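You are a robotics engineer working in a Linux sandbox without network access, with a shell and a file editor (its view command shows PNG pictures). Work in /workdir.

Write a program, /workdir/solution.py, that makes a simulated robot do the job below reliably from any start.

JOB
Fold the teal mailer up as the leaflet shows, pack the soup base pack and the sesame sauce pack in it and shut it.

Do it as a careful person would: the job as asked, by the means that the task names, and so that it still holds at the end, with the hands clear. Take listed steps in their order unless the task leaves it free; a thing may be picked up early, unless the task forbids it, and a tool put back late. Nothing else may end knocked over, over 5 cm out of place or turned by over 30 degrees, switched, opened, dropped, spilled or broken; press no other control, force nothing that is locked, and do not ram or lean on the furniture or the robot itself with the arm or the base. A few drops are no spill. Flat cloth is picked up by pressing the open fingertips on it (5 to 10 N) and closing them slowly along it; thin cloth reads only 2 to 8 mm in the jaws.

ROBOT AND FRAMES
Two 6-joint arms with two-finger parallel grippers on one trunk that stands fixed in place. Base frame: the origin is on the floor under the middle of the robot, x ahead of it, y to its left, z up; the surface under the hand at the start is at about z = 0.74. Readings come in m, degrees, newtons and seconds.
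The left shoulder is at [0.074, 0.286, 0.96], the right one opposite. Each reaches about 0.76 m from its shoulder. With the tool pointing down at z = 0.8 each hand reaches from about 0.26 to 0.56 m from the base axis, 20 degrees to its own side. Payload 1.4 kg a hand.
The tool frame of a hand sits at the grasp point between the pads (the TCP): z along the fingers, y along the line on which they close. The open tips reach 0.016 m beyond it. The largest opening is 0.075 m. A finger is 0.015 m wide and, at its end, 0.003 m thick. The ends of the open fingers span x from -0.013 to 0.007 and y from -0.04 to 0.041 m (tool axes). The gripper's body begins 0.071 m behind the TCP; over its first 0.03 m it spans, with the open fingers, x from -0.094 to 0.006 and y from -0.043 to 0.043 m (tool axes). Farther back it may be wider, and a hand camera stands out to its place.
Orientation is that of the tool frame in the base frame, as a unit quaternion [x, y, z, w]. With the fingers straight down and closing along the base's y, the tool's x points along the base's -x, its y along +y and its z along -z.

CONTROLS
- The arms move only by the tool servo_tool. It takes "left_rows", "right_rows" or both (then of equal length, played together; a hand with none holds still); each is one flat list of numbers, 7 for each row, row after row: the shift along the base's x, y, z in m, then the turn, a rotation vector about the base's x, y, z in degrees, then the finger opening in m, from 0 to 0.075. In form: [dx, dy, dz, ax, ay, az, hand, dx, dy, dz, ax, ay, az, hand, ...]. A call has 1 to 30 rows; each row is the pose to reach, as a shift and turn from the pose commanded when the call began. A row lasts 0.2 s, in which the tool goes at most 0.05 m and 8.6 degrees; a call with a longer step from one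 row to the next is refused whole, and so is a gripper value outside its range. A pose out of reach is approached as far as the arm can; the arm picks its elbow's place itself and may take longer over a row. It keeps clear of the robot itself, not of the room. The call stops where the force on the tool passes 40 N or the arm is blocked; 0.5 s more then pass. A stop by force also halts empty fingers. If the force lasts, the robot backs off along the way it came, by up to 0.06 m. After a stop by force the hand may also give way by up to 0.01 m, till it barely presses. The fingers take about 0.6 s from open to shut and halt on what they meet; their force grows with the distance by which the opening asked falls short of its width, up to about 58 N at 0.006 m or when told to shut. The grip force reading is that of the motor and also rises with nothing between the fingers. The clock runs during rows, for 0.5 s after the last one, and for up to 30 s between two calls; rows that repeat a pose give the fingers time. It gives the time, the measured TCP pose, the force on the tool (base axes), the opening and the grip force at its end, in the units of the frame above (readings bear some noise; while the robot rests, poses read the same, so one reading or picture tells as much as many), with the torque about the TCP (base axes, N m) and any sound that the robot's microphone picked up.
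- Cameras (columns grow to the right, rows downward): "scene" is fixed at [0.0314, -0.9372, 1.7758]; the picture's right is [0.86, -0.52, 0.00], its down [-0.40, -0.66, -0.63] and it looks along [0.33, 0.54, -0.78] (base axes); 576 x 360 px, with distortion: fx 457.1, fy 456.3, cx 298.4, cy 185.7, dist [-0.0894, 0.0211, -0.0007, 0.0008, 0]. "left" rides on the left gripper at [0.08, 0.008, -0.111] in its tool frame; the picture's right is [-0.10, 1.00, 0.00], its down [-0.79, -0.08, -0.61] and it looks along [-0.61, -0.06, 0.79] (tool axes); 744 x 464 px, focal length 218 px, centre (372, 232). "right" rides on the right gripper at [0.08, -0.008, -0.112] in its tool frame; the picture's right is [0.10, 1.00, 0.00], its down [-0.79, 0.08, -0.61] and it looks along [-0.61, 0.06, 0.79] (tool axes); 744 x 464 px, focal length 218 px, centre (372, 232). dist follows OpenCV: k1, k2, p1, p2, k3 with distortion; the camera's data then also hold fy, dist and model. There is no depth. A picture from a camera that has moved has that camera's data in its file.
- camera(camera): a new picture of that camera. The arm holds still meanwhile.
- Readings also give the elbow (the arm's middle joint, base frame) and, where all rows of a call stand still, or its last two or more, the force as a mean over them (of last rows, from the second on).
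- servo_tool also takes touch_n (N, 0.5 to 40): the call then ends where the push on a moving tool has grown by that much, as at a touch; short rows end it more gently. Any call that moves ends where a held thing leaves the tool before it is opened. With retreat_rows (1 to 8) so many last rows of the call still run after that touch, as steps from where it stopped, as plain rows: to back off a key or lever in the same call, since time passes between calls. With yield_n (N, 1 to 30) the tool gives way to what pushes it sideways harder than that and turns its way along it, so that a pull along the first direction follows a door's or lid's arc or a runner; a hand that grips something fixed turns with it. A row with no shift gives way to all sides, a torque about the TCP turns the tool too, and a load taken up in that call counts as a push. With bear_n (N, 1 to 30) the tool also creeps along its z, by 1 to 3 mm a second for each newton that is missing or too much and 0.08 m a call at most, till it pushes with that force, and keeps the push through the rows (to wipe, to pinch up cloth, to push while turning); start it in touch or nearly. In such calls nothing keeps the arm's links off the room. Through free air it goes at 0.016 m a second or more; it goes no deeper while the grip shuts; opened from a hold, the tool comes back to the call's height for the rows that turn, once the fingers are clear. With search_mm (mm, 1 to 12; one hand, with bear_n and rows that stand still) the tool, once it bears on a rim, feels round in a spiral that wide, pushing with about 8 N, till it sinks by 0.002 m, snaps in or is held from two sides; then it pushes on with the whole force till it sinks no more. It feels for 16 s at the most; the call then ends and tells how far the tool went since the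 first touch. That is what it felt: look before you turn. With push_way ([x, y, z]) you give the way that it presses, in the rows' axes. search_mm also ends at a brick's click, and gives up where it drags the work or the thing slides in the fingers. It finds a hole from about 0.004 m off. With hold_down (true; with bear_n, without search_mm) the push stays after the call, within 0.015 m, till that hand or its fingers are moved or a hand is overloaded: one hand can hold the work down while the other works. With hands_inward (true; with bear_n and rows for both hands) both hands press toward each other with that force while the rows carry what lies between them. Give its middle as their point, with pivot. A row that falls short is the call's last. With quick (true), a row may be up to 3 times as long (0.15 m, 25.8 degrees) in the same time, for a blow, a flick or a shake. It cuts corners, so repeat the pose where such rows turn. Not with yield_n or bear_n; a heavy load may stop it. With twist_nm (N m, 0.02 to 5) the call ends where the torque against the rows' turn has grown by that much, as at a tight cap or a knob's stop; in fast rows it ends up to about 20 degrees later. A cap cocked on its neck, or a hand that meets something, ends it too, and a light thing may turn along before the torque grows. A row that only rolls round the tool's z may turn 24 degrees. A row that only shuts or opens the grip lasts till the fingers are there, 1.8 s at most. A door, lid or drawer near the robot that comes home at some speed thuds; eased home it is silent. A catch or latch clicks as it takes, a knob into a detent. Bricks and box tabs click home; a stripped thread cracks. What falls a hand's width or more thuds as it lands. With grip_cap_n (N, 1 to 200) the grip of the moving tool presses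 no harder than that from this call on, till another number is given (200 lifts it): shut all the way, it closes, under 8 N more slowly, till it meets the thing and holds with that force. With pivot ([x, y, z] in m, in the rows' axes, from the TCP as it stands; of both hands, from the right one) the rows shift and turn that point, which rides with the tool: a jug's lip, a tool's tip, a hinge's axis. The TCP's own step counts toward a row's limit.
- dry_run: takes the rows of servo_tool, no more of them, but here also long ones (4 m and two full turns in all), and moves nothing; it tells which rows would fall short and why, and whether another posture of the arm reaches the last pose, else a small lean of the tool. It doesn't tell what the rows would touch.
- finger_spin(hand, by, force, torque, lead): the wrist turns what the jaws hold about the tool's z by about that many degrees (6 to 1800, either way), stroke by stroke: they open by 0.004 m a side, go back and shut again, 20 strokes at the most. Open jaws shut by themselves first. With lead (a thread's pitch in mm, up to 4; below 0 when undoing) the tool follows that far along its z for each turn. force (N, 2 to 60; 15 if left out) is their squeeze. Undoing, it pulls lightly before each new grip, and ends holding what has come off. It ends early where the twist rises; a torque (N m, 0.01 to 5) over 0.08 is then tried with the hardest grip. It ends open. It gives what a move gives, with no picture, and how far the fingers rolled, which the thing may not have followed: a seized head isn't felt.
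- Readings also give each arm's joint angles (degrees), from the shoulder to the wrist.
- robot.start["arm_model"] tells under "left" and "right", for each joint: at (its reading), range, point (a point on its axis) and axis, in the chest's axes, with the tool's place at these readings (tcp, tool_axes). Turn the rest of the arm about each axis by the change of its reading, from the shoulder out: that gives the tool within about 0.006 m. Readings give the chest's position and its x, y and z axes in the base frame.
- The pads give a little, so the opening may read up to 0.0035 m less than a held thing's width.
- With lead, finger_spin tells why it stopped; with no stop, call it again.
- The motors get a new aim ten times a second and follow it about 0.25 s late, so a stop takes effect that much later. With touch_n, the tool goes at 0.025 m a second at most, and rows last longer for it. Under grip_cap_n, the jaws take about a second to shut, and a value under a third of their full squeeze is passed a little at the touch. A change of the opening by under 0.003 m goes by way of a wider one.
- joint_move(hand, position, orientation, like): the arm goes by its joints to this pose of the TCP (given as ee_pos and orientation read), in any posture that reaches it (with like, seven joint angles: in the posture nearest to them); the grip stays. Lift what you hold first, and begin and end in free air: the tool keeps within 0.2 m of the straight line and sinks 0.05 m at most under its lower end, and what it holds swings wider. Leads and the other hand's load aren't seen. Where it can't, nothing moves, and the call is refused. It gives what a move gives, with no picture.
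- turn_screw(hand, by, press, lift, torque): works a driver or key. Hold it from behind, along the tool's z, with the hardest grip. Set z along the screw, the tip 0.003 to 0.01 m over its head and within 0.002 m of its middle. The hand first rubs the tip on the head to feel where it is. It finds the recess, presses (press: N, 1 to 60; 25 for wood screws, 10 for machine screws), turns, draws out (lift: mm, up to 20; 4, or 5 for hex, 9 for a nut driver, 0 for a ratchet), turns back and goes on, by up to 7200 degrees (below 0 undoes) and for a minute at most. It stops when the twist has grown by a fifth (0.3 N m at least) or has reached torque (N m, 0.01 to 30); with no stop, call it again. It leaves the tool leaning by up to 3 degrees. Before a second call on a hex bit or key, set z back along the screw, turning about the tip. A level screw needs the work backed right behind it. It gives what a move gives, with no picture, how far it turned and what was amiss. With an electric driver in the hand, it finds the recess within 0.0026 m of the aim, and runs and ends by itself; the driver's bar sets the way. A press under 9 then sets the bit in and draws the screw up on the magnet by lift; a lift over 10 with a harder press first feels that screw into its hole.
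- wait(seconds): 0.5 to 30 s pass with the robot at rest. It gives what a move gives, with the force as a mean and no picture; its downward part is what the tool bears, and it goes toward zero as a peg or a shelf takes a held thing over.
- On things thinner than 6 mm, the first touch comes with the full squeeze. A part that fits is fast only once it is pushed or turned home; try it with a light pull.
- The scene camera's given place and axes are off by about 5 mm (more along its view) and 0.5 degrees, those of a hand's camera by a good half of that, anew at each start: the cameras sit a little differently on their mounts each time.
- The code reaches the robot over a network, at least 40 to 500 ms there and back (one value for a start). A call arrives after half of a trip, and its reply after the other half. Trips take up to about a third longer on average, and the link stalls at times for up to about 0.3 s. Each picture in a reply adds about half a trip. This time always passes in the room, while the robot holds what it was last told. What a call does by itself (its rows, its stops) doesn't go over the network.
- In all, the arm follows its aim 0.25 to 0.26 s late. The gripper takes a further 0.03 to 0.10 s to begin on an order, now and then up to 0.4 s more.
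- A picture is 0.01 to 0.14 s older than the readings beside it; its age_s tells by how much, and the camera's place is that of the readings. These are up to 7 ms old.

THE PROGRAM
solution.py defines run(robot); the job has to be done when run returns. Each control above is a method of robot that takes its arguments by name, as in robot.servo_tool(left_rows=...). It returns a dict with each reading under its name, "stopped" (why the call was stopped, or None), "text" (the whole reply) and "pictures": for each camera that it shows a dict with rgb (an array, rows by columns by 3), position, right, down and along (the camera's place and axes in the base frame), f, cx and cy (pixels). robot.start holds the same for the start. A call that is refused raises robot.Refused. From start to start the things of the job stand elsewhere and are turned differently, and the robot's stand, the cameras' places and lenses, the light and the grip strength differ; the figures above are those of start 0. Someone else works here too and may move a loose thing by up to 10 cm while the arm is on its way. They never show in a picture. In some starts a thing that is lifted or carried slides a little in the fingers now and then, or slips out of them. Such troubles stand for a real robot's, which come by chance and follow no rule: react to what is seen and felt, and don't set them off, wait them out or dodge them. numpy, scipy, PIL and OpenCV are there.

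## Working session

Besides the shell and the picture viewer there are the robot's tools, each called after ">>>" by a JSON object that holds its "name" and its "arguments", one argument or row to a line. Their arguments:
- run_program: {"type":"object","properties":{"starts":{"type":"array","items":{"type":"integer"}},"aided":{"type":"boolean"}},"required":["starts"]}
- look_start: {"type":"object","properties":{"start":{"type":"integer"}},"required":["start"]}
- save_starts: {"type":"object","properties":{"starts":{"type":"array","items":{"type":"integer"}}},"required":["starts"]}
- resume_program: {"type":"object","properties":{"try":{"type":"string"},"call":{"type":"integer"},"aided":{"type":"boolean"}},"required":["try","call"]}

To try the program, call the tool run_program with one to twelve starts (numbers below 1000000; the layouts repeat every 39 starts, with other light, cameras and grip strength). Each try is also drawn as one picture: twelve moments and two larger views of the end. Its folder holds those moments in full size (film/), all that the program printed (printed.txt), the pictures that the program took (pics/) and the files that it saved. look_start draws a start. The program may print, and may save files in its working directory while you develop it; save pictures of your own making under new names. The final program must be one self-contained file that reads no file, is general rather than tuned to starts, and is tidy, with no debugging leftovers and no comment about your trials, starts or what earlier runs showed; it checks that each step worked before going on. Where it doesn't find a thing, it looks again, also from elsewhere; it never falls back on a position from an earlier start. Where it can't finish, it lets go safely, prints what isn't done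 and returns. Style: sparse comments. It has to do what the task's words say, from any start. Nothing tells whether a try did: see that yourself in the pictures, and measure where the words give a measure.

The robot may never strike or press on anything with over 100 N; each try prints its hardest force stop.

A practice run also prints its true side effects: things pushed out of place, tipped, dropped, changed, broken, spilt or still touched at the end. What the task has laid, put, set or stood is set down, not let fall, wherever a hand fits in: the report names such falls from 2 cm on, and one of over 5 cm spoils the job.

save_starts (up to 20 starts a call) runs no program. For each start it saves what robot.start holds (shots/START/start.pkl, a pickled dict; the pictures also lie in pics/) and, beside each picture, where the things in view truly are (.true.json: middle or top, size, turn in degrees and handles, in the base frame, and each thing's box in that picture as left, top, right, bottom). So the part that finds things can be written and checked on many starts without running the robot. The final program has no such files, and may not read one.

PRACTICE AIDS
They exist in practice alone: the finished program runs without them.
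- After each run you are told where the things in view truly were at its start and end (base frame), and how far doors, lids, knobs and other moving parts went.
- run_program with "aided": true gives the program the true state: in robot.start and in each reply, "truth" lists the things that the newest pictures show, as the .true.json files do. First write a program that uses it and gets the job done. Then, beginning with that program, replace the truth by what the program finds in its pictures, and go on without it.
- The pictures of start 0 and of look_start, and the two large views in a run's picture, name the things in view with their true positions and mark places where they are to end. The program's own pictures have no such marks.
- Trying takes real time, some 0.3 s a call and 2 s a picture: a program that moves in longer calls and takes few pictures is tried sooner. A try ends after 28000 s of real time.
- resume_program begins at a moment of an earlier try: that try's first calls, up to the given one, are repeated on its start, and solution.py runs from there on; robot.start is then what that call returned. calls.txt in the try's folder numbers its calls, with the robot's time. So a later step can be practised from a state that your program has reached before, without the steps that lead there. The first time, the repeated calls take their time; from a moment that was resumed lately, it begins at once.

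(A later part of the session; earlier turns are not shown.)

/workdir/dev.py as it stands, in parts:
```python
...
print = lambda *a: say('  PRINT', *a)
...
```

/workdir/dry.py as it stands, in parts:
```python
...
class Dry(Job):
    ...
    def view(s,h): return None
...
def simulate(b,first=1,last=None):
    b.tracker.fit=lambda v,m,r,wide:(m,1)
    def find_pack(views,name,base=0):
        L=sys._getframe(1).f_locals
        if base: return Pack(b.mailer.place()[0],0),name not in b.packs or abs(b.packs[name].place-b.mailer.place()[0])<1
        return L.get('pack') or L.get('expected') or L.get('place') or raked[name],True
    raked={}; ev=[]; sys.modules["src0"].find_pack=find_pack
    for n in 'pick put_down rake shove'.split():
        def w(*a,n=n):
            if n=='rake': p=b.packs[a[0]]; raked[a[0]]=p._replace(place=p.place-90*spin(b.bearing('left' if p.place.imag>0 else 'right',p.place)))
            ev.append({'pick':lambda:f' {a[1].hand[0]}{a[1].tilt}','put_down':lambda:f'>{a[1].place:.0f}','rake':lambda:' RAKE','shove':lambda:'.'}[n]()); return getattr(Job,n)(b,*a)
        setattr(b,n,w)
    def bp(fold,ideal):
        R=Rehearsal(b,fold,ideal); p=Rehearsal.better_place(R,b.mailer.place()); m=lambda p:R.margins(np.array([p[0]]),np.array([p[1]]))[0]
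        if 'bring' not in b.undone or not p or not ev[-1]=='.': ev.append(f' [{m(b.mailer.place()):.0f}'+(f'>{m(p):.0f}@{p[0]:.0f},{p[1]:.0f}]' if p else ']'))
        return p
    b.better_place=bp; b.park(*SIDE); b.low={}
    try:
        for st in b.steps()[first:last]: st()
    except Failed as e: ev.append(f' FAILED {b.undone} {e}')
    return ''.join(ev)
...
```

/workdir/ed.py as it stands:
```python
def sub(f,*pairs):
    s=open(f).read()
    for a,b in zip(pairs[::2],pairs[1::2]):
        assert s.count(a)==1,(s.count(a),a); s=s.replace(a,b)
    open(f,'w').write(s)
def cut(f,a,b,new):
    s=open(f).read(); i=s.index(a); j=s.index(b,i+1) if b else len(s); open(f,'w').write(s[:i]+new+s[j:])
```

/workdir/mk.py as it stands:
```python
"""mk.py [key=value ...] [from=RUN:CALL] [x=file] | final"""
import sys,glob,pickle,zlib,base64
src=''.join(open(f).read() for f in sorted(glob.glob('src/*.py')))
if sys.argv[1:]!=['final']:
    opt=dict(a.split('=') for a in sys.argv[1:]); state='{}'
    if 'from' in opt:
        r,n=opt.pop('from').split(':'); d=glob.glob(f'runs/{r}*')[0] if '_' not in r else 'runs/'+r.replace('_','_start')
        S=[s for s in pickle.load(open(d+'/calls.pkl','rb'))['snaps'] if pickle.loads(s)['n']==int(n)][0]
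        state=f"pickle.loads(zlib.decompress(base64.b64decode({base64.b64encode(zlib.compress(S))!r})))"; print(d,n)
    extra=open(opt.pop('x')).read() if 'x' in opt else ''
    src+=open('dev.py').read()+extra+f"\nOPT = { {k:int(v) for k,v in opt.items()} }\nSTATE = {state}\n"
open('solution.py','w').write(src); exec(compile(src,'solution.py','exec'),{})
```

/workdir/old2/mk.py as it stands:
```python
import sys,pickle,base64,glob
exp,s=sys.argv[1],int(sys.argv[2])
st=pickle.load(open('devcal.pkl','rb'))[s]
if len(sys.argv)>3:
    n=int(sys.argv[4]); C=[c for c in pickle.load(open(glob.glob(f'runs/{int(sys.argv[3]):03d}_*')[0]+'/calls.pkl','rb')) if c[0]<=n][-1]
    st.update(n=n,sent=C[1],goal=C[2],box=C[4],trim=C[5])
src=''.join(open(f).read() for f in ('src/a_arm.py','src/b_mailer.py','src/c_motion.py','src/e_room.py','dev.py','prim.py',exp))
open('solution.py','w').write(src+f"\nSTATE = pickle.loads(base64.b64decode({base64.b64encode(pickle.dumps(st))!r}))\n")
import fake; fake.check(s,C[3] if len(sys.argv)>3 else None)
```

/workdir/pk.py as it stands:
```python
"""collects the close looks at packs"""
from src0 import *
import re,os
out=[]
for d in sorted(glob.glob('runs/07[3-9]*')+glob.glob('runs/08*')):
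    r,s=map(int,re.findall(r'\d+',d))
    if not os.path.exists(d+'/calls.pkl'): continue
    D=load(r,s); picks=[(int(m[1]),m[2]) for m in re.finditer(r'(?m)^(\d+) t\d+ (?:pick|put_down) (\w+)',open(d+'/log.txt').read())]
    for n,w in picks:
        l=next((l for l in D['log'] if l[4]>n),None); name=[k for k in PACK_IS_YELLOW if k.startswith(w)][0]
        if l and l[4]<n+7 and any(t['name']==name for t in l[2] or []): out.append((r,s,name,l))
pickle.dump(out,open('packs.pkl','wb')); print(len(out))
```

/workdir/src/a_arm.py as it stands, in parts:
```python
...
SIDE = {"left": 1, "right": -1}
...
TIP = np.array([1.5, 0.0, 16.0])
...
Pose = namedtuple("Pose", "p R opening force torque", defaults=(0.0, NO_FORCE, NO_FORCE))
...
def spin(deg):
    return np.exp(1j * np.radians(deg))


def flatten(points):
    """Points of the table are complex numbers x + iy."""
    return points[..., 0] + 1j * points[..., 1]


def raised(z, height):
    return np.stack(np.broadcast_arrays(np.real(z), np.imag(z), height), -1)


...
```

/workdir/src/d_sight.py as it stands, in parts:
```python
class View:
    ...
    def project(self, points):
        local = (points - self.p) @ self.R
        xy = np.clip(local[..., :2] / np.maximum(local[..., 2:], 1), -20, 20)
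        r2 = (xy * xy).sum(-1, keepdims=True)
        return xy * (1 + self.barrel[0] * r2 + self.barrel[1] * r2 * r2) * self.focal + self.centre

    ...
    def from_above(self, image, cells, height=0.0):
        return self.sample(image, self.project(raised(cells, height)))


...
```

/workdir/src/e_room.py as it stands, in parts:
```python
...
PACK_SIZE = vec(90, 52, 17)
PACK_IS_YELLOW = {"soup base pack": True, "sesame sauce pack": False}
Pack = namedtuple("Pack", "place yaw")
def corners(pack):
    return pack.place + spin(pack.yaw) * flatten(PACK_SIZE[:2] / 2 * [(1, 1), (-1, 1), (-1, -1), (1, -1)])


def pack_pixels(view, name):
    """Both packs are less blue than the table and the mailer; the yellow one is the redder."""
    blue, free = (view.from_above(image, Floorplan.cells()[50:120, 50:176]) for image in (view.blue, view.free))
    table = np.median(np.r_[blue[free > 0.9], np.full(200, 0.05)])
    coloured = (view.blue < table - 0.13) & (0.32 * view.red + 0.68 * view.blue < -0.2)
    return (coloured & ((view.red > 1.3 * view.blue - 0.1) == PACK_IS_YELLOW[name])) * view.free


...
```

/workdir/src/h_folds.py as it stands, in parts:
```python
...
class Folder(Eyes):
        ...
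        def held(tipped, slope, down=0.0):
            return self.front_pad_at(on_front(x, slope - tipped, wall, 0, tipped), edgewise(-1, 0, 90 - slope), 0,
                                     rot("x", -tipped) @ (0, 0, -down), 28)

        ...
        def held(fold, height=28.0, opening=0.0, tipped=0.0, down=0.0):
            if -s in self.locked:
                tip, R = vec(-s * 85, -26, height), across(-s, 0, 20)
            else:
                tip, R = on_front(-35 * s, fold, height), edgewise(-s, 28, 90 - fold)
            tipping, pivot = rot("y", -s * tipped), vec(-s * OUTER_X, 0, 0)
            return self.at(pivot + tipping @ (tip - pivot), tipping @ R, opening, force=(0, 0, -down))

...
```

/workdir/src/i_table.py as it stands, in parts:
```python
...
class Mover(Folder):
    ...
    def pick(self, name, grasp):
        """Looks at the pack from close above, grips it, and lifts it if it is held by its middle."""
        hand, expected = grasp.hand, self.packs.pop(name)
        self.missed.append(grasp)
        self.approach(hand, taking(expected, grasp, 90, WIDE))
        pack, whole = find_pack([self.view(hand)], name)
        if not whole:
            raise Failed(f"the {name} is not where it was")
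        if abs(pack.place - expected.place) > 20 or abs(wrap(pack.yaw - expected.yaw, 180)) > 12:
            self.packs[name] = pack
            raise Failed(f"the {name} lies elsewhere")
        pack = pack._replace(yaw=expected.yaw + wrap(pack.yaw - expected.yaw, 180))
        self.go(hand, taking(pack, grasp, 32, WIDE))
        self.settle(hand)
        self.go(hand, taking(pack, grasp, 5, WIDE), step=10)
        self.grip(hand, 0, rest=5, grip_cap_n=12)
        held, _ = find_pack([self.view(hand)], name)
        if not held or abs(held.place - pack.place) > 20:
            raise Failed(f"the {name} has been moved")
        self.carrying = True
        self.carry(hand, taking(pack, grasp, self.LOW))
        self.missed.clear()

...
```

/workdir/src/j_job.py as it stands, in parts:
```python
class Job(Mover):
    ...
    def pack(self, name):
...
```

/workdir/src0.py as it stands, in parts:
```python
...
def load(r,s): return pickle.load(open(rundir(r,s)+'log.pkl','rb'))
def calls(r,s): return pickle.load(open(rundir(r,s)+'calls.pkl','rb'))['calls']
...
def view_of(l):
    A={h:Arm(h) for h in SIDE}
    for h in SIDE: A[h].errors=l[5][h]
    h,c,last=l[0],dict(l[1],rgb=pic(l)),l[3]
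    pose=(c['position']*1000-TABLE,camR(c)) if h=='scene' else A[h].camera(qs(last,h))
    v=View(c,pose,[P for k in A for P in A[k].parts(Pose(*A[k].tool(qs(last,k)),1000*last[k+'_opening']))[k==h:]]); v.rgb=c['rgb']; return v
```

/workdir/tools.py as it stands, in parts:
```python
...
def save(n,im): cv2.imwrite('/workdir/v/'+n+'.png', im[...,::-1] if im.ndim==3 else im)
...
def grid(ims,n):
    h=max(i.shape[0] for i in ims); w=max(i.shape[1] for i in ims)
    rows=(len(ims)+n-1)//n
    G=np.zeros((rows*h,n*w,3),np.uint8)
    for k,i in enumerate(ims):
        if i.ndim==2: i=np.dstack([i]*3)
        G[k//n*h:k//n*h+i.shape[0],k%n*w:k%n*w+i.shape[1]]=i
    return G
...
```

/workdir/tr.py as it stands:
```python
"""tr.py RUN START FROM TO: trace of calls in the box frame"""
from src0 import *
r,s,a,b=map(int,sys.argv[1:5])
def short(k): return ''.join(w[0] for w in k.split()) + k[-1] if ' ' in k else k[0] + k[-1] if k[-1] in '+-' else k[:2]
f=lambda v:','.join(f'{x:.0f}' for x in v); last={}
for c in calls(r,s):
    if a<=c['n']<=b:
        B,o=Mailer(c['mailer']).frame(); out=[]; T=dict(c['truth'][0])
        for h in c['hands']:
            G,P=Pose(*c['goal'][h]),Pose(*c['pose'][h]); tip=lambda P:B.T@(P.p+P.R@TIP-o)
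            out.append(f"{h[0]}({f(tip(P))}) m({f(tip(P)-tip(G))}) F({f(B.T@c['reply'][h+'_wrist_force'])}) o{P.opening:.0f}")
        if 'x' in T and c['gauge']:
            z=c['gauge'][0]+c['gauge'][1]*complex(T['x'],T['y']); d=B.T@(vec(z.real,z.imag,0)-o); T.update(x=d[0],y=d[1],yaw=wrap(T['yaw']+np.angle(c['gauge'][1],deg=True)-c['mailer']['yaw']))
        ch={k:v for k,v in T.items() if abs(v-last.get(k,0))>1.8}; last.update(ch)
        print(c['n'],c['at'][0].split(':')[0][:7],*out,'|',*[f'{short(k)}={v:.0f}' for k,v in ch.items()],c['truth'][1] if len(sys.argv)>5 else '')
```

>>> {"name": "run_program", "arguments": {
  "starts": [53,65,55],
  "aided": true
}}

```text
start 53: the program ran to its end; ended at 327 s after 214 calls; force stops 0; side effects: none; picture: runs/078_start53/film.png
truly, at the start (base frame, m): teal mailer middle [0.342, -0.126, 0.741], turned -67.0 degrees; soup base pack middle [0.349, 0.14, 0.748], turned -9.0 degrees; teal mailer inside top [0.345, -0.124, 0.743], turned -67.0 degrees; sesame sauce pack middle [0.649, 0.102, 0.748], turned 94.0 degrees; teal mailer front wall middle [0.267, -0.157, 0.741], turned to 0.0 degrees (shut 90.0, open 0.0); teal mailer right front ear middle [0.31, -0.256, 0.741], turned to -0.0 degrees (shut 90.0, open 0.0); teal mailer right outer wall middle [0.387, -0.235, 0.741], turned to -0.0 degrees (shut 90.0, open 0.0); teal mailer left front ear middle [0.227, -0.058, 0.741], turned to -0.0 degrees (shut 90.0, open 0.0); teal mailer right wall top middle [0.4, -0.265, 0.741], turned to -0.0 degrees (shut 90.0, open 0.0); teal mailer back wall middle [0.416, -0.094, 0.741], turned to -0.0 degrees (shut 90.0, open 0.0); teal mailer left outer wall middle [0.296, -0.017, 0.741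], turned to -0.0 degrees (shut 90.0, open 0.0); teal mailer right inner wall middle [0.413, -0.294, 0.741], turned to -0.0 degrees (shut 90.0, open 0.0); teal mailer right back ear middle [0.457, -0.194, 0.741], turned to 0.0 degrees (shut 90.0, open 0.0); teal mailer left wall top middle [0.283, 0.013, 0.741], turned to -0.0 degrees (shut 90.0, open 0.0); teal mailer left back ear middle [0.373, 0.004, 0.741], turned to 0.0 degrees (shut 90.0, open 0.0); teal mailer left inner wall middle [0.271, 0.042, 0.741], turned to -0.0 degrees (shut 90.0, open 0.0)
truly, at the end (base frame, m): teal mailer middle [0.341, -0.126, 0.742], turned -67.0 degrees; soup base pack middle [0.428, -0.444, 0.748], turned 158.0 degrees; teal mailer inside top [0.345, -0.125, 0.743], turned -67.0 degrees; sesame sauce pack middle [0.35, -0.547, 0.748], turned -41.0 degrees; red t-shirt middle [0.44, -0.758, 0.766], its own corners (two of the hem, then the upper outer ends) [[0.385, -0.781, 0.746], [0.411, -0.734, 0.742], [0.45, -0.792, 0.741], [0.439, -0.612, 0.747]], the middle of its top edge [0.48, -0.72, 0.742], 20% lying open; teal mailer right inner wall middle [0.413, -0.295, 0.742], turned to -0.0 degrees (shut 90.0, open 0.0); teal mailer right wall top middle [0.4, -0.265, 0.742], turned to -0.0 degrees (shut 90.0, open 0.0); teal mailer right front ear middle [0.31, -0.256, 0.741], turned to 0.0 degrees (shut 90.0, open 0.0); teal mailer right outer wall middle [0.387, -0.235, 0.742], turned to 0.0 degrees (shut 90.0, open 0.0); teal mailer right back ear middle [0.456, -0.194, 0.742], turned to 0.0 degrees (shut 90.0, open 0.0); teal mailer left inner wall middle [0.27, 0.042, 0.742], turned to 0.0 degrees (shut 90.0, open 0.0); teal mailer front wall middle [0.267, -0.158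, 0.742], turned to 0.0 degrees (shut 90.0, open 0.0); teal mailer left wall top middle [0.283, 0.013, 0.742], turned to -0.0 degrees (shut 90.0, open 0.0); teal mailer left back ear middle [0.373, 0.004, 0.741], turned to -0.0 degrees (shut 90.0, open 0.0); teal mailer right lid wing middle [0.528, -0.155, 0.742], turned to 0.0 degrees (shut 90.0, open 0.0); teal mailer left lid wing middle [0.451, 0.027, 0.742], turned to 0.0 degrees (shut 90.0, open 0.0)
truly, parts that move: teal mailer front wall turns from 90 (shut) to 0 (open) degrees: 0 at the start, 0 to 0 on the way, 0 at the end; teal mailer right front ear turns from 90 (shut) to 0 (open) degrees: -0 at the start, -0 to -0 on the way, 0 at the end; teal mailer right outer wall turns from 90 (shut) to 0 (open) degrees: -0 at the start, -0 to -0 on the way, 0 at the end; teal mailer left front ear turns from 90 (shut) to 0 (open) degrees: -0 at the start, -0 to -0 on the way, -0 at the end; teal mailer right wall top turns from 90 (shut) to 0 (open) degrees: -0 at the start, -0 to -0 on the way, -0 at the end; teal mailer back wall turns from 90 (shut) to 0 (open) degrees: -0 at the start, -0 to -0 on the way, -0 at the end; teal mailer left outer wall turns from 90 (shut) to 0 (open) degrees: -0 at the start, -0 to -0 on the way, 0 at the end; teal mailer right inner wall turns from 90 (shut) to 0 (open) degrees: -0 at the start, -0 to -0 on the way, -0 at the end

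start 65: the program ran to its end; ended at 244 s after 195 calls; force stops 0; side effects: none; picture: runs/078_start65/film.png
truly, at the start (base frame, m): teal mailer middle [0.329, -0.124, 0.741], turned -90.0 degrees; soup base pack middle [0.205, 0.155, 0.748], turned -46.0 degrees; teal mailer inside top [0.333, -0.124, 0.743], turned -90.0 degrees; sesame sauce pack middle [0.463, 0.152, 0.748], turned 119.0 degrees; teal mailer right outer wall middle [0.33, -0.242, 0.741], turned to -0.0 degrees (shut 90.0, open 0.0); teal mailer back wall middle [0.41, -0.124, 0.741], turned to -0.0 degrees (shut 90.0, open 0.0); teal mailer right back ear middle [0.409, -0.231, 0.741], turned to 0.0 degrees (shut 90.0, open 0.0); teal mailer right wall top middle [0.33, -0.275, 0.741], turned to -0.0 degrees (shut 90.0, open 0.0); teal mailer front wall middle [0.248, -0.125, 0.741], turned to 0.0 degrees (shut 90.0, open 0.0); teal mailer left inner wall middle [0.327, 0.058, 0.741], turned to -0.0 degrees (shut 90.0, open 0.0); teal mailer right front ear middle [0.25, -0.233, 0.741], turned to -0.0 degrees (shut 90.0, open 0.0); teal mailer right inner wall middle [0.33, -0.307, 0.741], turned to -0.0 degrees (shut 90.0, open 0.0); teal mailer lid middle [0.489, -0.123, 0.741], turned to -0.0 degrees (shut 90.0, open 0.0); teal mailer right lid wing middle [0.49, -0.222, 0.741], turned to 0.0 degrees (shut 90.0, open 0.0); teal mailer left wall top middle [0.328, 0.026, 0.741], turned to -0.0 degrees (shut 90.0, open 0.0); teal mailer left back ear middle [0.407, -0.016, 0.741], turned to 0.0 degrees (shut 90.0, open 0.0)
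truly, at the end (base frame, m): teal mailer middle [0.329, -0.124, 0.742], turned -90.0 degrees; soup base pack middle [0.414, -0.454, 0.748], turned 66.0 degrees; teal mailer inside top [0.333, -0.124, 0.743], turned -90.0 degrees; sesame sauce pack middle [0.274, -0.487, 0.748], turned -40.0 degrees; teal mailer right inner wall middle [0.33, -0.307, 0.741], turned to -0.0 degrees (shut 90.0, open 0.0); teal mailer right wall top middle [0.33, -0.275, 0.742], turned to -0.0 degrees (shut 90.0, open 0.0); red t-shirt middle [0.34, -0.708, 0.766], its own corners (two of the hem, then the upper outer ends) [[0.285, -0.731, 0.746], [0.311, -0.684, 0.742], [0.35, -0.742, 0.741], [0.339, -0.562, 0.747]], the middle of its top edge [0.38, -0.67, 0.742], 20% lying open; teal mailer right outer wall middle [0.33, -0.242, 0.742], turned to 0.0 degrees (shut 90.0, open 0.0); teal mailer right front ear middle [0.25, -0.232, 0.741], turned to 0.0 degrees (shut 90.0, open 0.0); teal mailer right back ear middle [0.409, -0.231, 0.742], turned to 0.0 degrees (shut 90.0, open 0.0); teal mailer right lid wing middle [0.49, -0.222, 0.741], turned to 0.0 degrees (shut 90.0, open 0.0); teal mailer front wall middle [0.248, -0.125, 0.742], turned to -0.0 degrees (shut 90.0, open 0.0); teal mailer left inner wall middle [0.328, 0.059, 0.742], turned to 0.0 degrees (shut 90.0, open 0.0); teal mailer back wall middle [0.41, -0.124, 0.742], turned to 0.0 degrees (shut 90.0, open 0.0); teal mailer left wall top middle [0.328, 0.027, 0.741], turned to 0.0 degrees (shut 90.0, open 0.0); teal mailer lid middle [0.489, -0.123, 0.742], turned to 0.0 degrees (shut 90.0, open 0.0)
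truly, parts that move: teal mailer right outer wall turns from 90 (shut) to 0 (open) degrees: -0 at the start, -0 to -0 on the way, 0 at the end; teal mailer back wall turns from 90 (shut) to 0 (open) degrees: -0 at the start, -0 to -0 on the way, 0 at the end; teal mailer right back ear turns from 90 (shut) to 0 (open) degrees: 0 at the start, 0 to 0 on the way, 0 at the end; teal mailer right wall top turns from 90 (shut) to 0 (open) degrees: -0 at the start, -0 to -0 on the way, -0 at the end; teal mailer front wall turns from 90 (shut) to 0 (open) degrees: 0 at the start, 0 to 0 on the way, -0 at the end; teal mailer left inner wall turns from 90 (shut) to 0 (open) degrees: -0 at the start, -0 to -0 on the way, 0 at the end; teal mailer right front ear turns from 90 (shut) to 0 (open) degrees: -0 at the start, -0 to -0 on the way, 0 at the end; teal mailer right inner wall turns from 90 (shut) to 0 (open) degrees: -0 at the start, -0 to -0 on the way, -0 at the end

start 55: the program ran to its end; ended at 421 s after 266 calls; force stops 0; side effects: none; picture: runs/078_start55/film.png
truly, at the start (base frame, m): teal mailer middle [0.427, -0.272, 0.741], turned -100.0 degrees; soup base pack middle [0.379, -0.044, 0.748], turned 74.0 degrees; teal mailer inside top [0.431, -0.272, 0.743], turned -100.0 degrees; sesame sauce pack middle [0.536, -0.043, 0.748], turned -96.0 degrees; teal mailer right front ear middle [0.33, -0.364, 0.741], turned to -0.0 degrees (shut 90.0, open 0.0); teal mailer right outer wall middle [0.407, -0.388, 0.741], turned to -0.0 degrees (shut 90.0, open 0.0); teal mailer right wall top middle [0.401, -0.42, 0.741], turned to -0.0 degrees (shut 90.0, open 0.0); teal mailer right inner wall middle [0.396, -0.452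, 0.741], turned to -0.0 degrees (shut 90.0, open 0.0); teal mailer front wall middle [0.347, -0.258, 0.741], turned to 0.0 degrees (shut 90.0, open 0.0); teal mailer right back ear middle [0.487, -0.391, 0.741], turned to 0.0 degrees (shut 90.0, open 0.0); teal mailer back wall middle [0.507, -0.285, 0.741], turned to -0.0 degrees (shut 90.0, open 0.0); teal mailer left front ear middle [0.366, -0.152, 0.741], turned to -0.0 degrees (shut 90.0, open 0.0); teal mailer left outer wall middle [0.446, -0.155, 0.741], turned to -0.0 degrees (shut 90.0, open 0.0); teal mailer right lid wing middle [0.569, -0.395, 0.741], turned to 0.0 degrees (shut 90.0, open 0.0); teal mailer lid middle [0.585, -0.298, 0.741], turned to -0.0 degrees (shut 90.0, open 0.0); teal mailer left back ear middle [0.523, -0.179, 0.741], turned to 0.0 degrees (shut 90.0, open 0.0)
truly, at the end (base frame, m): teal mailer middle [0.424, -0.275, 0.742], turned -98.0 degrees; soup base pack middle [0.379, -0.589, 0.748], turned -41.0 degrees; teal mailer inside top [0.428, -0.275, 0.743], turned -98.0 degrees; sesame sauce pack middle [0.311, -0.691, 0.748], turned 34.0 degrees; red t-shirt middle [0.44, -0.858, 0.766], its own corners (two of the hem, then the upper outer ends) [[0.385, -0.881, 0.746], [0.411, -0.834, 0.742], [0.45, -0.892, 0.741], [0.439, -0.712, 0.747]], the middle of its top edge [0.48, -0.82, 0.742], 20% lying open; teal mailer right inner wall middle [0.398, -0.456, 0.742], turned to -0.0 degrees (shut 90.0, open 0.0); teal mailer right wall top middle [0.402, -0.424, 0.742], turned to 0.0 degrees (shut 90.0, open 0.0); teal mailer right outer wall middle [0.407, -0.392, 0.742], turned to 0.0 degrees (shut 90.0, open 0.0); teal mailer right front ear middle [0.33, -0.369, 0.742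], turned to 0.0 degrees (shut 90.0, open 0.0); teal mailer right back ear middle [0.487, -0.393, 0.742], turned to 0.0 degrees (shut 90.0, open 0.0); teal mailer right lid wing middle [0.569, -0.396, 0.742], turned to 0.0 degrees (shut 90.0, open 0.0); teal mailer front wall middle [0.345, -0.263, 0.742], turned to 0.0 degrees (shut 90.0, open 0.0); teal mailer back wall middle [0.505, -0.287, 0.741], turned to 0.0 degrees (shut 90.0, open 0.0)
truly, parts that move: teal mailer right front ear turns from 90 (shut) to 0 (open) degrees: -0 at the start, -0 to -0 on the way, 0 at the end; teal mailer right outer wall turns from 90 (shut) to 0 (open) degrees: -0 at the start, -0 to -0 on the way, 0 at the end; teal mailer right wall top turns from 90 (shut) to 0 (open) degrees: -0 at the start, -0 to -0 on the way, 0 at the end; teal mailer right inner wall turns from 90 (shut) to 0 (open) degrees: -0 at the start, -0 to -0 on the way, -0 at the end; teal mailer front wall turns from 90 (shut) to 0 (open) degrees: 0 at the start, 0 to 0 on the way, 0 at the end; teal mailer right back ear turns from 90 (shut) to 0 (open) degrees: 0 at the start, 0 to 0 on the way, 0 at the end; teal mailer back wall turns from 90 (shut) to 0 (open) degrees: -0 at the start, -0 to -0 on the way, 0 at the end; teal mailer left front ear turns from 90 (shut) to 0 (open) degrees: -0 at the start, -0 to -0 on the way, -0 at the end
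```

```bash
cd /workdir && ./ll 078 | grep -v -e misfit -e gauge -e back_off | cut -c1-175
```

```text
== runs/078_start53
11 t12 calibrate  
  look0 77 (334,-128,-68) err(0.0,0.0,0.0)  q 0.95 
88 t127 pick soup  (right,0,0) {'soup': (349, 140, 8, -9, 0), 'sesa': (649, 102, 8, 94, 0)} (347+139j,171)
100 t146 put_down soup  (420-450j,-23) (right,0,0)  
  !! 101 ['stopped in row 10 (right hand): the held thing left the tool; the commanded pose is now the measured one']
  PRINT Trying to set the packs aside: stopped in row 10 (right hand): the held thing left the tool; the commanded pose is now the measured one
116 t171 pick soup  (right,180,8) {'soup': (355, 65, 10, -27, 4), 'sesa': (649, 102, 8, 94, 0)} (352+65j,152)
  PRINT Trying to set the packs aside: the soup base pack has been moved
142 t206 pick soup  (right,0,8) {'soup': (355, 66, 10, -27, 4), 'sesa': (649, 102, 8, 94, 0)} (352+66j,152)
154 t225 put_down soup  (420-450j,-23) (right,0,8)  
161 t238 rake sesam {'soup': (428, -444, 8, 158, 0), 'sesa': (649, 102, 8, 94, 0)} (648+100j,92)
176 t265 pick sesam (left,0,0) {'soup': (428, -444, 8, 158, 0), 'sesa': (553, 139, 8, 88, 0)} (554+138j,88)
188 t284 put_down sesam (395+15j,-40) (left,0,0)  
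195 t295 pick sesam (right,180,8) {'soup': (428, -444, 8, 158, 0), 'sesa': (401, 16, 12, -39, 0)} (395+13j,140)
207 t313 put_down sesam (340-550j,-42) (right,0,8)  
DONE 214 time 326.2 cpu 11
== runs/078_start55
11 t13 calibrate  
  look0 79 (439,-263,-99) err(0.0,0.0,0.0)  q 0.94 
90 t141 pick soup  (right,0,8) {'soup': (379, -44, 8, 74, 0), 'sesa': (536, -43, 8, -96, 0)} (389-38j,76)
  PRINT Trying to set the packs aside: the soup base pack has been moved
114 t180 pick soup  (right,0,20) {'soup': (382, 45, 8, 76, 0), 'sesa': (536, -43, 8, -96, 0)} (390+50j,77)
  PRINT Trying to set the packs aside: the soup base pack has been moved
140 t218 pick soup  (right,0,30) {'soup': (380, 45, 8, 76, 0), 'sesa': (536, -43, 8, -96, 0)} (388+49j,77)
  PRINT Trying to set the packs aside: the soup base pack has been moved
164 t254 pick soup  (left,180,8) {'soup': (379, 46, 8, 76, 0), 'sesa': (536, -43, 8, -96, 0)} (386+50j,77)
174 t270 put_down soup  (380+0j,-43) (left,0,8)  
181 t280 pick soup  (right,180,8) {'soup': (368, -4, 8, 136, 0), 'sesa': (536, -43, 8, -96, 0)} (377+2j,137)
  PRINT Trying to set the packs aside: the soup base pack has been moved
205 t316 pick soup  (right,0,8) {'soup': (368, -4, 8, 136, 0), 'sesa': (536, -43, 8, -96, 0)} (377+1j,137)
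215 t333 put_down soup  (400-585j,-40) (right,0,8)  
222 t347 pick sesam (right,0,30) {'soup': (379, -589, 8, -41, 0), 'sesa': (536, -43, 8, -96, 0)} (546-35j,87)
  PRINT Trying to set the packs aside: the sesame sauce pack has been moved
248 t387 pick sesam (right,180,-22) {'soup': (379, -589, 8, -41, 0), 'sesa': (537, -43, 8, -96, 0)} (545-36j,86)
258 t405 put_down sesam (330-690j,35) (right,0,-22)  
DONE 266 time 420.5 cpu 12
== runs/078_start65
11 t10 calibrate  
  look0 78 (329,-118,-88) err(0.0,0.0,0.0)  q 0.90 
90 t109 pick soup  (right,180,-22) {'soup': (205, 155, 8, -46, 0), 'sesa': (463, 152, 8, 119, 0)} (198+160j,135)
100 t123 put_down soup  (420-450j,67) (right,0,-22)  
108 t136 pick sesam (left,180,8) {'soup': (414, -454, 8, 66, 0), 'sesa': (463, 152, 8, 119, 0)} (458+160j,120)
  PRINT Trying to set the packs aside: the sesame sauce pack has been moved
134 t166 pick sesam (left,180,0) {'soup': (414, -454, 8, 66, 0), 'sesa': (462, 152, 8, 119, 0)} (457+161j,120)
145 t179 put_down sesam (380+30j,-40) (left,0,0)  
152 t187 pick sesam (right,180,8) {'soup': (414, -454, 8, 66, 0), 'sesa': (384, 23, 11, 139, 0)} (382+29j,140)
  PRINT Trying to set the packs aside: the sesame sauce pack has been moved
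177 t217 pick sesam (right,0,8) {'soup': (414, -454, 8, 66, 0), 'sesa': (384, 22, 11, 139, 0)} (385+29j,139)
187 t231 put_down sesam (285-485j,-39) (right,0,8)  
DONE 195 time 244.3 cpu 10
```

```bash
cd /workdir && python3 - <<'E'
from src0 import *
out=[]
for s in (53,55,65):
    D=load(78,s); C=calls(78,s)
    for l in D['log']:
        if l[0] in SIDE and l[3][l[0]+'_opening']<0.06:
            c=[c for c in C if c['n']<=l[4]][-1]; g=c['gauge']; P=Pose(*c['pose'][l[0]]); tip=flatten(P.p+P.R@TIP)
            t=min((t for t in l[2] if t['name'] in PACK_IS_YELLOW),key=lambda t:abs(complex(*t['centre'][:2])*1000-tip))
            out.append((s,l,t['name'],Pack(g[0]+g[1]*complex(*t['centre'][:2])*1000,t['yaw']+np.angle(g[1],deg=True))))
pickle.dump([(s,l,n,tuple(p)) for s,l,n,p in out],open('held.pkl','wb')); ims=[]
for s,l,name,T in out:
    v=view_of(l); p,w=find_pack([v],name); print(s,l[4],name[:4],w,p and f'{(p.place-T.place)/spin(T.yaw):.0f}')
    im=np.clip(v.rgb*(0.5+0.8*v.free[...,None]),0,255).astype(np.uint8); cv2.polylines(im,[v.project(raised(corners(T),17)).round().astype(np.int32)],True,(255,0,0),1); ims.append(im[60:340,230:520])
save('a',grid(ims[:16:2],4))
E
```

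```text
53 99 soup False 15+2j
53 127 soup False -20+1j
53 153 soup False 15+3j
53 187 sesa False -10+1j
53 206 sesa False -19+2j
55 99 soup False None
55 125 soup False -26-0j
55 149 soup False 21-15j
55 173 soup True -1-2j
55 190 soup False 21+1j
55 214 soup False -21-0j
55 233 sesa False -27+1j
55 257 sesa False -15+1j
65 99 soup True 0+2j
65 119 sesa False 21-2j
65 144 sesa False 17-2j
65 162 sesa False 18-0j
65 186 sesa False -17-0j
```

View /workdir/v/a.png

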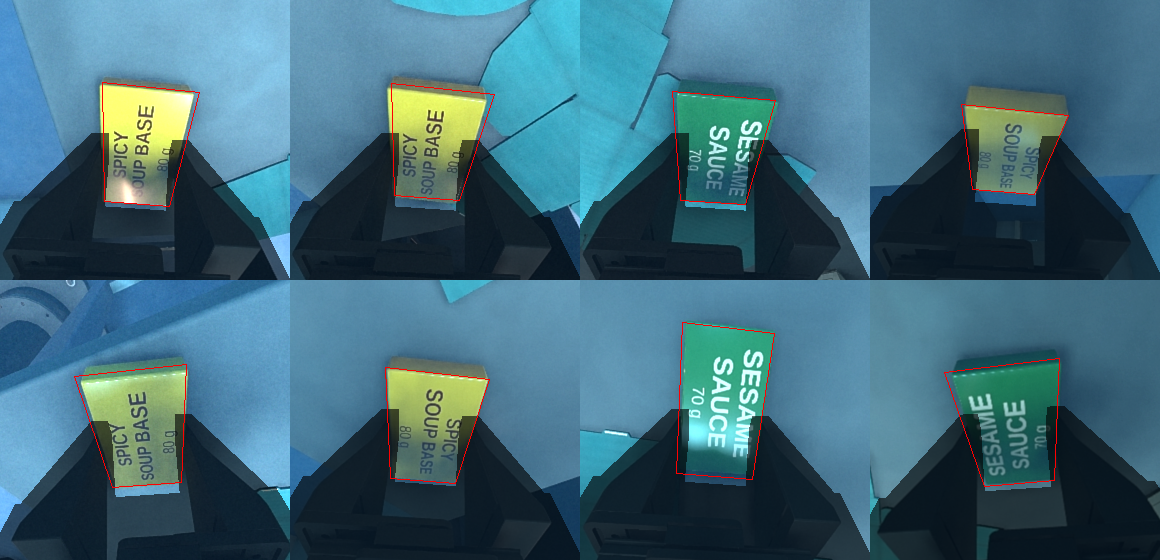

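```bash
cd /workdir && python3 - <<'E'
from src0 import *
out=pickle.load(open('held.pkl','rb')); ims=[]
for s,l,name,T in out[:16:2]:
    v=view_of(l); m=pack_pixels(v,name); p,w=find_pack([v],name); print(p)
    ims.append(np.uint8(255*m[60:340,230:520]))
save('a',cv2.resize(grid(ims,4),None,fx=.6,fy=.6))
E
```

```text
Pack(place=np.complex128(360.18919372558594+138.6351318359375j), yaw=170.5376739501953)
Pack(place=np.complex128(365.7730026245117+60.096435546875j), yaw=150.6422462463379)
Pack(place=np.complex128(381.97412872314453+26.083541870117188j), yaw=140.90614700317383)
Pack(place=np.complex128(382.3500061035156+28.050003051757812j), yaw=161.56504821777344)
Pack(place=np.complex128(387.69380950927734+53.33988952636719j), yaw=77.00537872314453)
Pack(place=np.complex128(390.00000762939453-9.999992370605469j), yaw=135.0)
Pack(place=np.complex128(548.9138031005859-17.53447723388672j), yaw=85.2363510131836)
Pack(place=np.complex128(446.4408721923828+179.96576690673828j), yaw=30.068584442138672)
```

View /workdir/v/a.png

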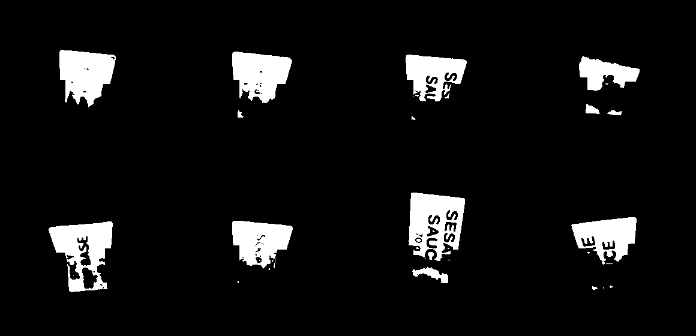

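```bash
cd /workdir && python3 - <<'E'
from ed import *
sub('src/i_table.py','''        held, _ = find_pack([self.view(hand)], name)
        if not held or abs(held.place - pack.place) > 20:
''','''        if abs(pack_end(self.view(hand), name, pack.place, -spin(pack.yaw + grasp.flip)) - PACK_SIZE[0] / 2) > 16:
''')
sub('src/e_room.py','''def find_pack(views''','''def pack_end(view, name, start, way):
    """How far the pack extends from a table point in a direction."""
    along = np.arange(110)
    return along[view.from_above(pack_pixels(view, name), start + way * along, 12) > 0.5].max(initial=0)


def find_pack(views''')
sub('dry.py',"L.get('pack') or L.get('expected')","L.get('expected')",'sys.modules["src0"].find_pack=find_pack','sys.modules["src0"].find_pack=find_pack; sys.modules["src0"].pack_end=lambda *a:45')
E
python3 - <<'E'
from src0 import *
for s,l,name,T in pickle.load(open('held.pkl','rb')):
    v=view_of(l); T=Pack(*T); w=spin(T.yaw); w*=np.sign((flatten(-v.R[:,1]-v.R[:,2])/w).real)
    print(s,l[4],pack_end(v,name,T.place,w),end='; ')
E
python3 pk.py; python3 pkt.py
```

```text
53 99 43; 53 127 42; 53 153 41; 53 187 45; 53 206 43; 55 99 0; 55 125 44; 55 149 0; 55 173 40; 55 190 42; 55 214 43; 55 233 0; 55 257 47; 65 99 44; 65 119 42; 65 144 42; 65 162 39; 65 186 45; 287
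close 73 11 soup 75 False 26 86
close 73 15 soup 104 True 9 0
close 75 41 sesa 78 True 9 0
close 75 42 sesa 100 True 7 0
close 75 69 sesa 90 True 10 0
close 76 40 soup 77 True 11 0
close 76 55 sesa 92 True 7 1
close 76 55 sesa 106 True 18 1
close 76 55 sesa 120 True 14 0
close 76 76 soup 63 False 34 0
287 10 [[1.75 0.28]
 [4.07 0.72]]
box 73 11 17 soup base pack True 463
box 73 11 18 soup base pack True 461
box 75 47 19 soup base pack True 348
box 77 45 17 soup base pack True 428
70
```

```bash
cd /workdir && python3 - <<'E'
from src0 import *
for s,l,name,T in pickle.load(open('held.pkl','rb')):
    v=view_of(l); T=Pack(*T); w=spin(T.yaw); w*=np.sign((flatten(Rotation.from_quat(l[3][l[0]+'_orientation']).as_matrix()[:,0])/w).real)
    print(s,l[4],pack_end(v,name,T.place,w),end='; ')
E
python3 tr.py 78 53 100 108 p | cut -c1-190; python3 tr.py 78 55 90 104 p | cut -c1-190
```

```text
53 99 43; 53 127 42; 53 153 41; 53 187 45; 53 206 43; 55 99 0; 55 125 44; 55 149 0; 55 173 40; 55 190 42; 55 214 43; 55 233 0; 55 257 47; 65 99 44; 65 119 42; 65 144 42; 65 162 39; 65 186 45; 100 pick r(-243,110,29) m(1,-2,-5) F(3,-4,-3) o52 | {'soup': (347, 139, 29, -9, 1), 'sesa': (649, 102, 8, 94, 0)}
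101 put_dow r(-93,71,38) m(0,0,0) F(0,-2,-0) o34 | {'soup': (355, 65, 10, -27, 4), 'sesa': (649, 102, 8, 94, 0)}
102 back_of l(-575,142,190) m(0,0,0) F(0,1,0) o75 | {'soup': (355, 65, 10, -27, 4), 'sesa': (649, 102, 8, 94, 0)}
103 back_of l(-576,140,260) m(-0,-2,0) F(0,-2,-3) o75 | {'soup': (355, 65, 10, -27, 4), 'sesa': (649, 102, 8, 94, 0)}
104 back_of r(-93,71,38) m(-0,0,0) F(1,-0,-0) o30 | {'soup': (355, 65, 10, -27, 4), 'sesa': (649, 102, 8, 94, 0)}
105 back_of r(-93,71,105) m(-1,0,-3) F(1,0,0) o30 | {'soup': (355, 65, 10, -27, 4), 'sesa': (649, 102, 8, 94, 0)}
106 enter l(-296,62,220) m(-0,-0,0) F(-0,-1,-1) o75 r(129,-111,218) m(-1,1,-2) F(-0,0,-0) o73 | {'soup': (355, 65, 10, -27, 4), 'sesa': (649, 102, 8, 94, 0)}
91 enter r(-213,-83,91) m(1,0,1) F(1,-0,-1) o75 l(-625,-245,191) m(-2,2,1) F(0,1,0) o75 | {'soup': (379, -44, 8, 74, 0), 'sesa': (536, -43, 8, -96, 0)}
94 pick r(-217,-82,35) m(-1,2,3) F(5,-4,2) o75 | {'soup': (381, 17, 8, 76, 0), 'sesa': (536, -43, 8, -96, 0)}
95 settle r(-215,-84,32) m(1,0,-0) F(0,0,1) o75 | {'soup': (382, 45, 8, 76, 0), 'sesa': (536, -43, 8, -96, 0)}
96 pick r(-215,-85,5) m(1,-1,0) F(0,0,1) o75 | {'soup': (382, 45, 8, 76, 0), 'sesa': (536, -43, 8, -96, 0)}
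97 pick r(-215,-86,3) m(1,-2,-2) F(1,-0,-0) o0 | {'soup': (382, 45, 8, 76, 0), 'sesa': (536, -43, 8, -96, 0)}
100 back_of l(-624,-246,190) m(-2,1,0) F(-1,1,1) o75 | {'soup': (382, 45, 8, 76, 0), 'sesa': (536, -43, 8, -96, 0)}
101 back_of l(-622,-248,260) m(0,-1,-0) F(0,-2,-2) o75 | {'soup': (382, 45, 8, 76, 0), 'sesa': (536, -43, 8, -96, 0)}
102 back_of r(-215,-86,3) m(1,-2,-2) F(0,-0,0) o30 | {'soup': (382, 45, 8, 76, 0), 'sesa': (536, -43, 8, -96, 0)}
103 back_of r(-206,-89,69) m(-0,-4,-5) F(-1,2,-1) o30 | {'soup': (382, 45, 8, 76, 0), 'sesa': (536, -43, 8, -96, 0)}
104 enter l(-404,-224,220) m(-1,-1,-0) F(-0,-2,0) o75 r(51,-153,218) m(-0,-1,-2) F(0,1,-1) o75 | {'soup': (382, 45, 8, 76, 0), 'sesa': (536, -43, 8, -96, 0)}
```

```bash
cd /workdir && python3 - <<'E'
from src0 import *
ims=[]
for s,l,name,T in pickle.load(open('held.pkl','rb')):
  if l[4] in (149,233,125):
    v=view_of(l); T=Pack(*T); w=spin(T.yaw); w*=np.sign((flatten(Rotation.from_quat(l[3][l[0]+'_orientation']).as_matrix()[:,0])/w).real)
    line=T.place+w*np.arange(10,70,4); print(v.from_above(v.blue,line,12),v.from_above(v.red,line,12),sep='\n')
    ims.append(v.rgb[60:340,230:520])
save('a',grid(ims,3))
E
```

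```text
[ 0.03 -0.02 -0.19 -0.06 -0.08 -0.36 -0.52 -0.53 -0.28 -0.19 -0.11  0.24  0.22  0.22  0.21]
[-0.31 -0.28 -0.22 -0.21 -0.23 -0.16 -0.15 -0.13 -0.14 -0.16 -0.18 -0.53 -0.52 -0.5  -0.5 ]
[ 0.07  0.    0.05  0.11  0.05 -0.1  -0.16 -0.19 -0.15 -0.14 -0.13 -0.1  -0.04  0.27  0.26]
[-0.36 -0.32 -0.35 -0.38 -0.35 -0.27 -0.25 -0.19 -0.17 -0.17 -0.18 -0.19 -0.2  -0.57 -0.57]
[0.09 0.08 0.08 0.08 0.09 0.1  0.08 0.08 0.1  0.13 0.14 0.2  0.31 0.28 0.25]
[-0.64 -0.81 -0.95 -0.93 -0.95 -0.96 -0.68 -1.03 -1.01 -0.98 -0.97 -0.97 -0.74 -0.58 -0.55]
```

View /workdir/v/a.png

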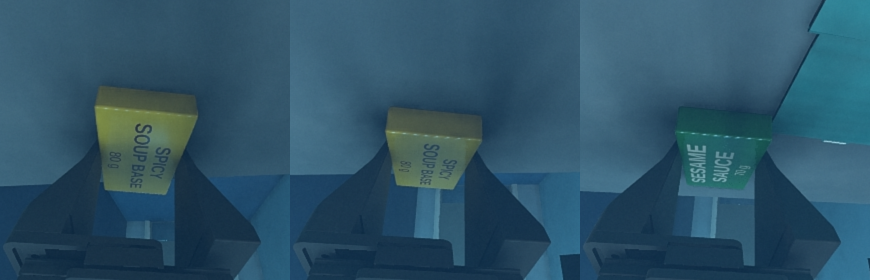

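```bash
cd /workdir && python3 - <<'E'
from ed import *
sub('src/i_table.py','''        if abs(pack_end(self.view(hand), name, pack.place, -spin(pack.yaw + grasp.flip)) - PACK_SIZE[0] / 2) > 16:
''','''        if grasp.tilt < 15 and not 28 < pack_end(self.view(hand), name, pack.place, -spin(pack.yaw + grasp.flip)) < 60:
''')
E
python3 - <<'E'
from src0 import *
import re,os
n=0;runs=0
for d in sorted(glob.glob('runs/07[3-9]*')):
    r,s=map(int,re.findall(r'\d+',d))
    if not os.path.exists(d+'/calls.pkl'): continue
    C=calls(r,s); k=0; runs+=1; ref=None
    for i,c in enumerate(C):
        at=c['at'][0].split(':')[0]; h=c['hands'][0]
        if at not in('pick','put_down','pack_in'): ref=None; continue
        P=Pose(*c['pose'][h]); G=Pose(*c['goal'][h])
        if G.opening>0 or not c['truth'][1]: ref=None; continue
        g=c['gauge']; pts=[raised(g[0]+g[1]*complex(*t[:2]),t[2]) for t in c['truth'][1].values()]; j=np.argmin([np.linalg.norm(p-P.p) for p in pts]); loc=(pts[j]-P.p)@P.R
        if ref is None:
            if P.opening>45: ref=loc; k+=1; n+=1; t0=c['reply']['time']
        elif np.linalg.norm(loc-ref)>9 or P.opening<45: print(r,s,'carry',k,c['n'],at,'dt',round(c['reply']['time']-t0,1),(loc-ref).round(),round(P.opening),list(c['truth'][1].values())[j][2:]); ref=loc
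print(runs,n)
E
```

```text
75 41 carry 2 86 put_down dt 4.2 [-80. -18.  10.] 35 (11, -109, 0)
75 75 carry 3 370 pack_in dt 5.3 [-0.  1.  9.] 52 (26, -96, 4)
78 53 carry 1 101 put_down dt 5.5 [-70. -39.  28.] 34 (10, -27, 4)
52 204
```

```bash
cd /workdir && python3 dry.py 30 9 | cut -c1-250; python3 mk.py tries=3 limit=2000
```

```text
9  r8>420-450j l8>385+25j r8>295-515j [-197>9@375-22j,-131]..... [10] [10] [14] [5] [-51>26@405-45j,-94] [11] [11] [17] r8 r8 [10] [15] [9] [8] 274 2491 23
    put the soup b:pack_in<action r:floor=7 r:front=10
```

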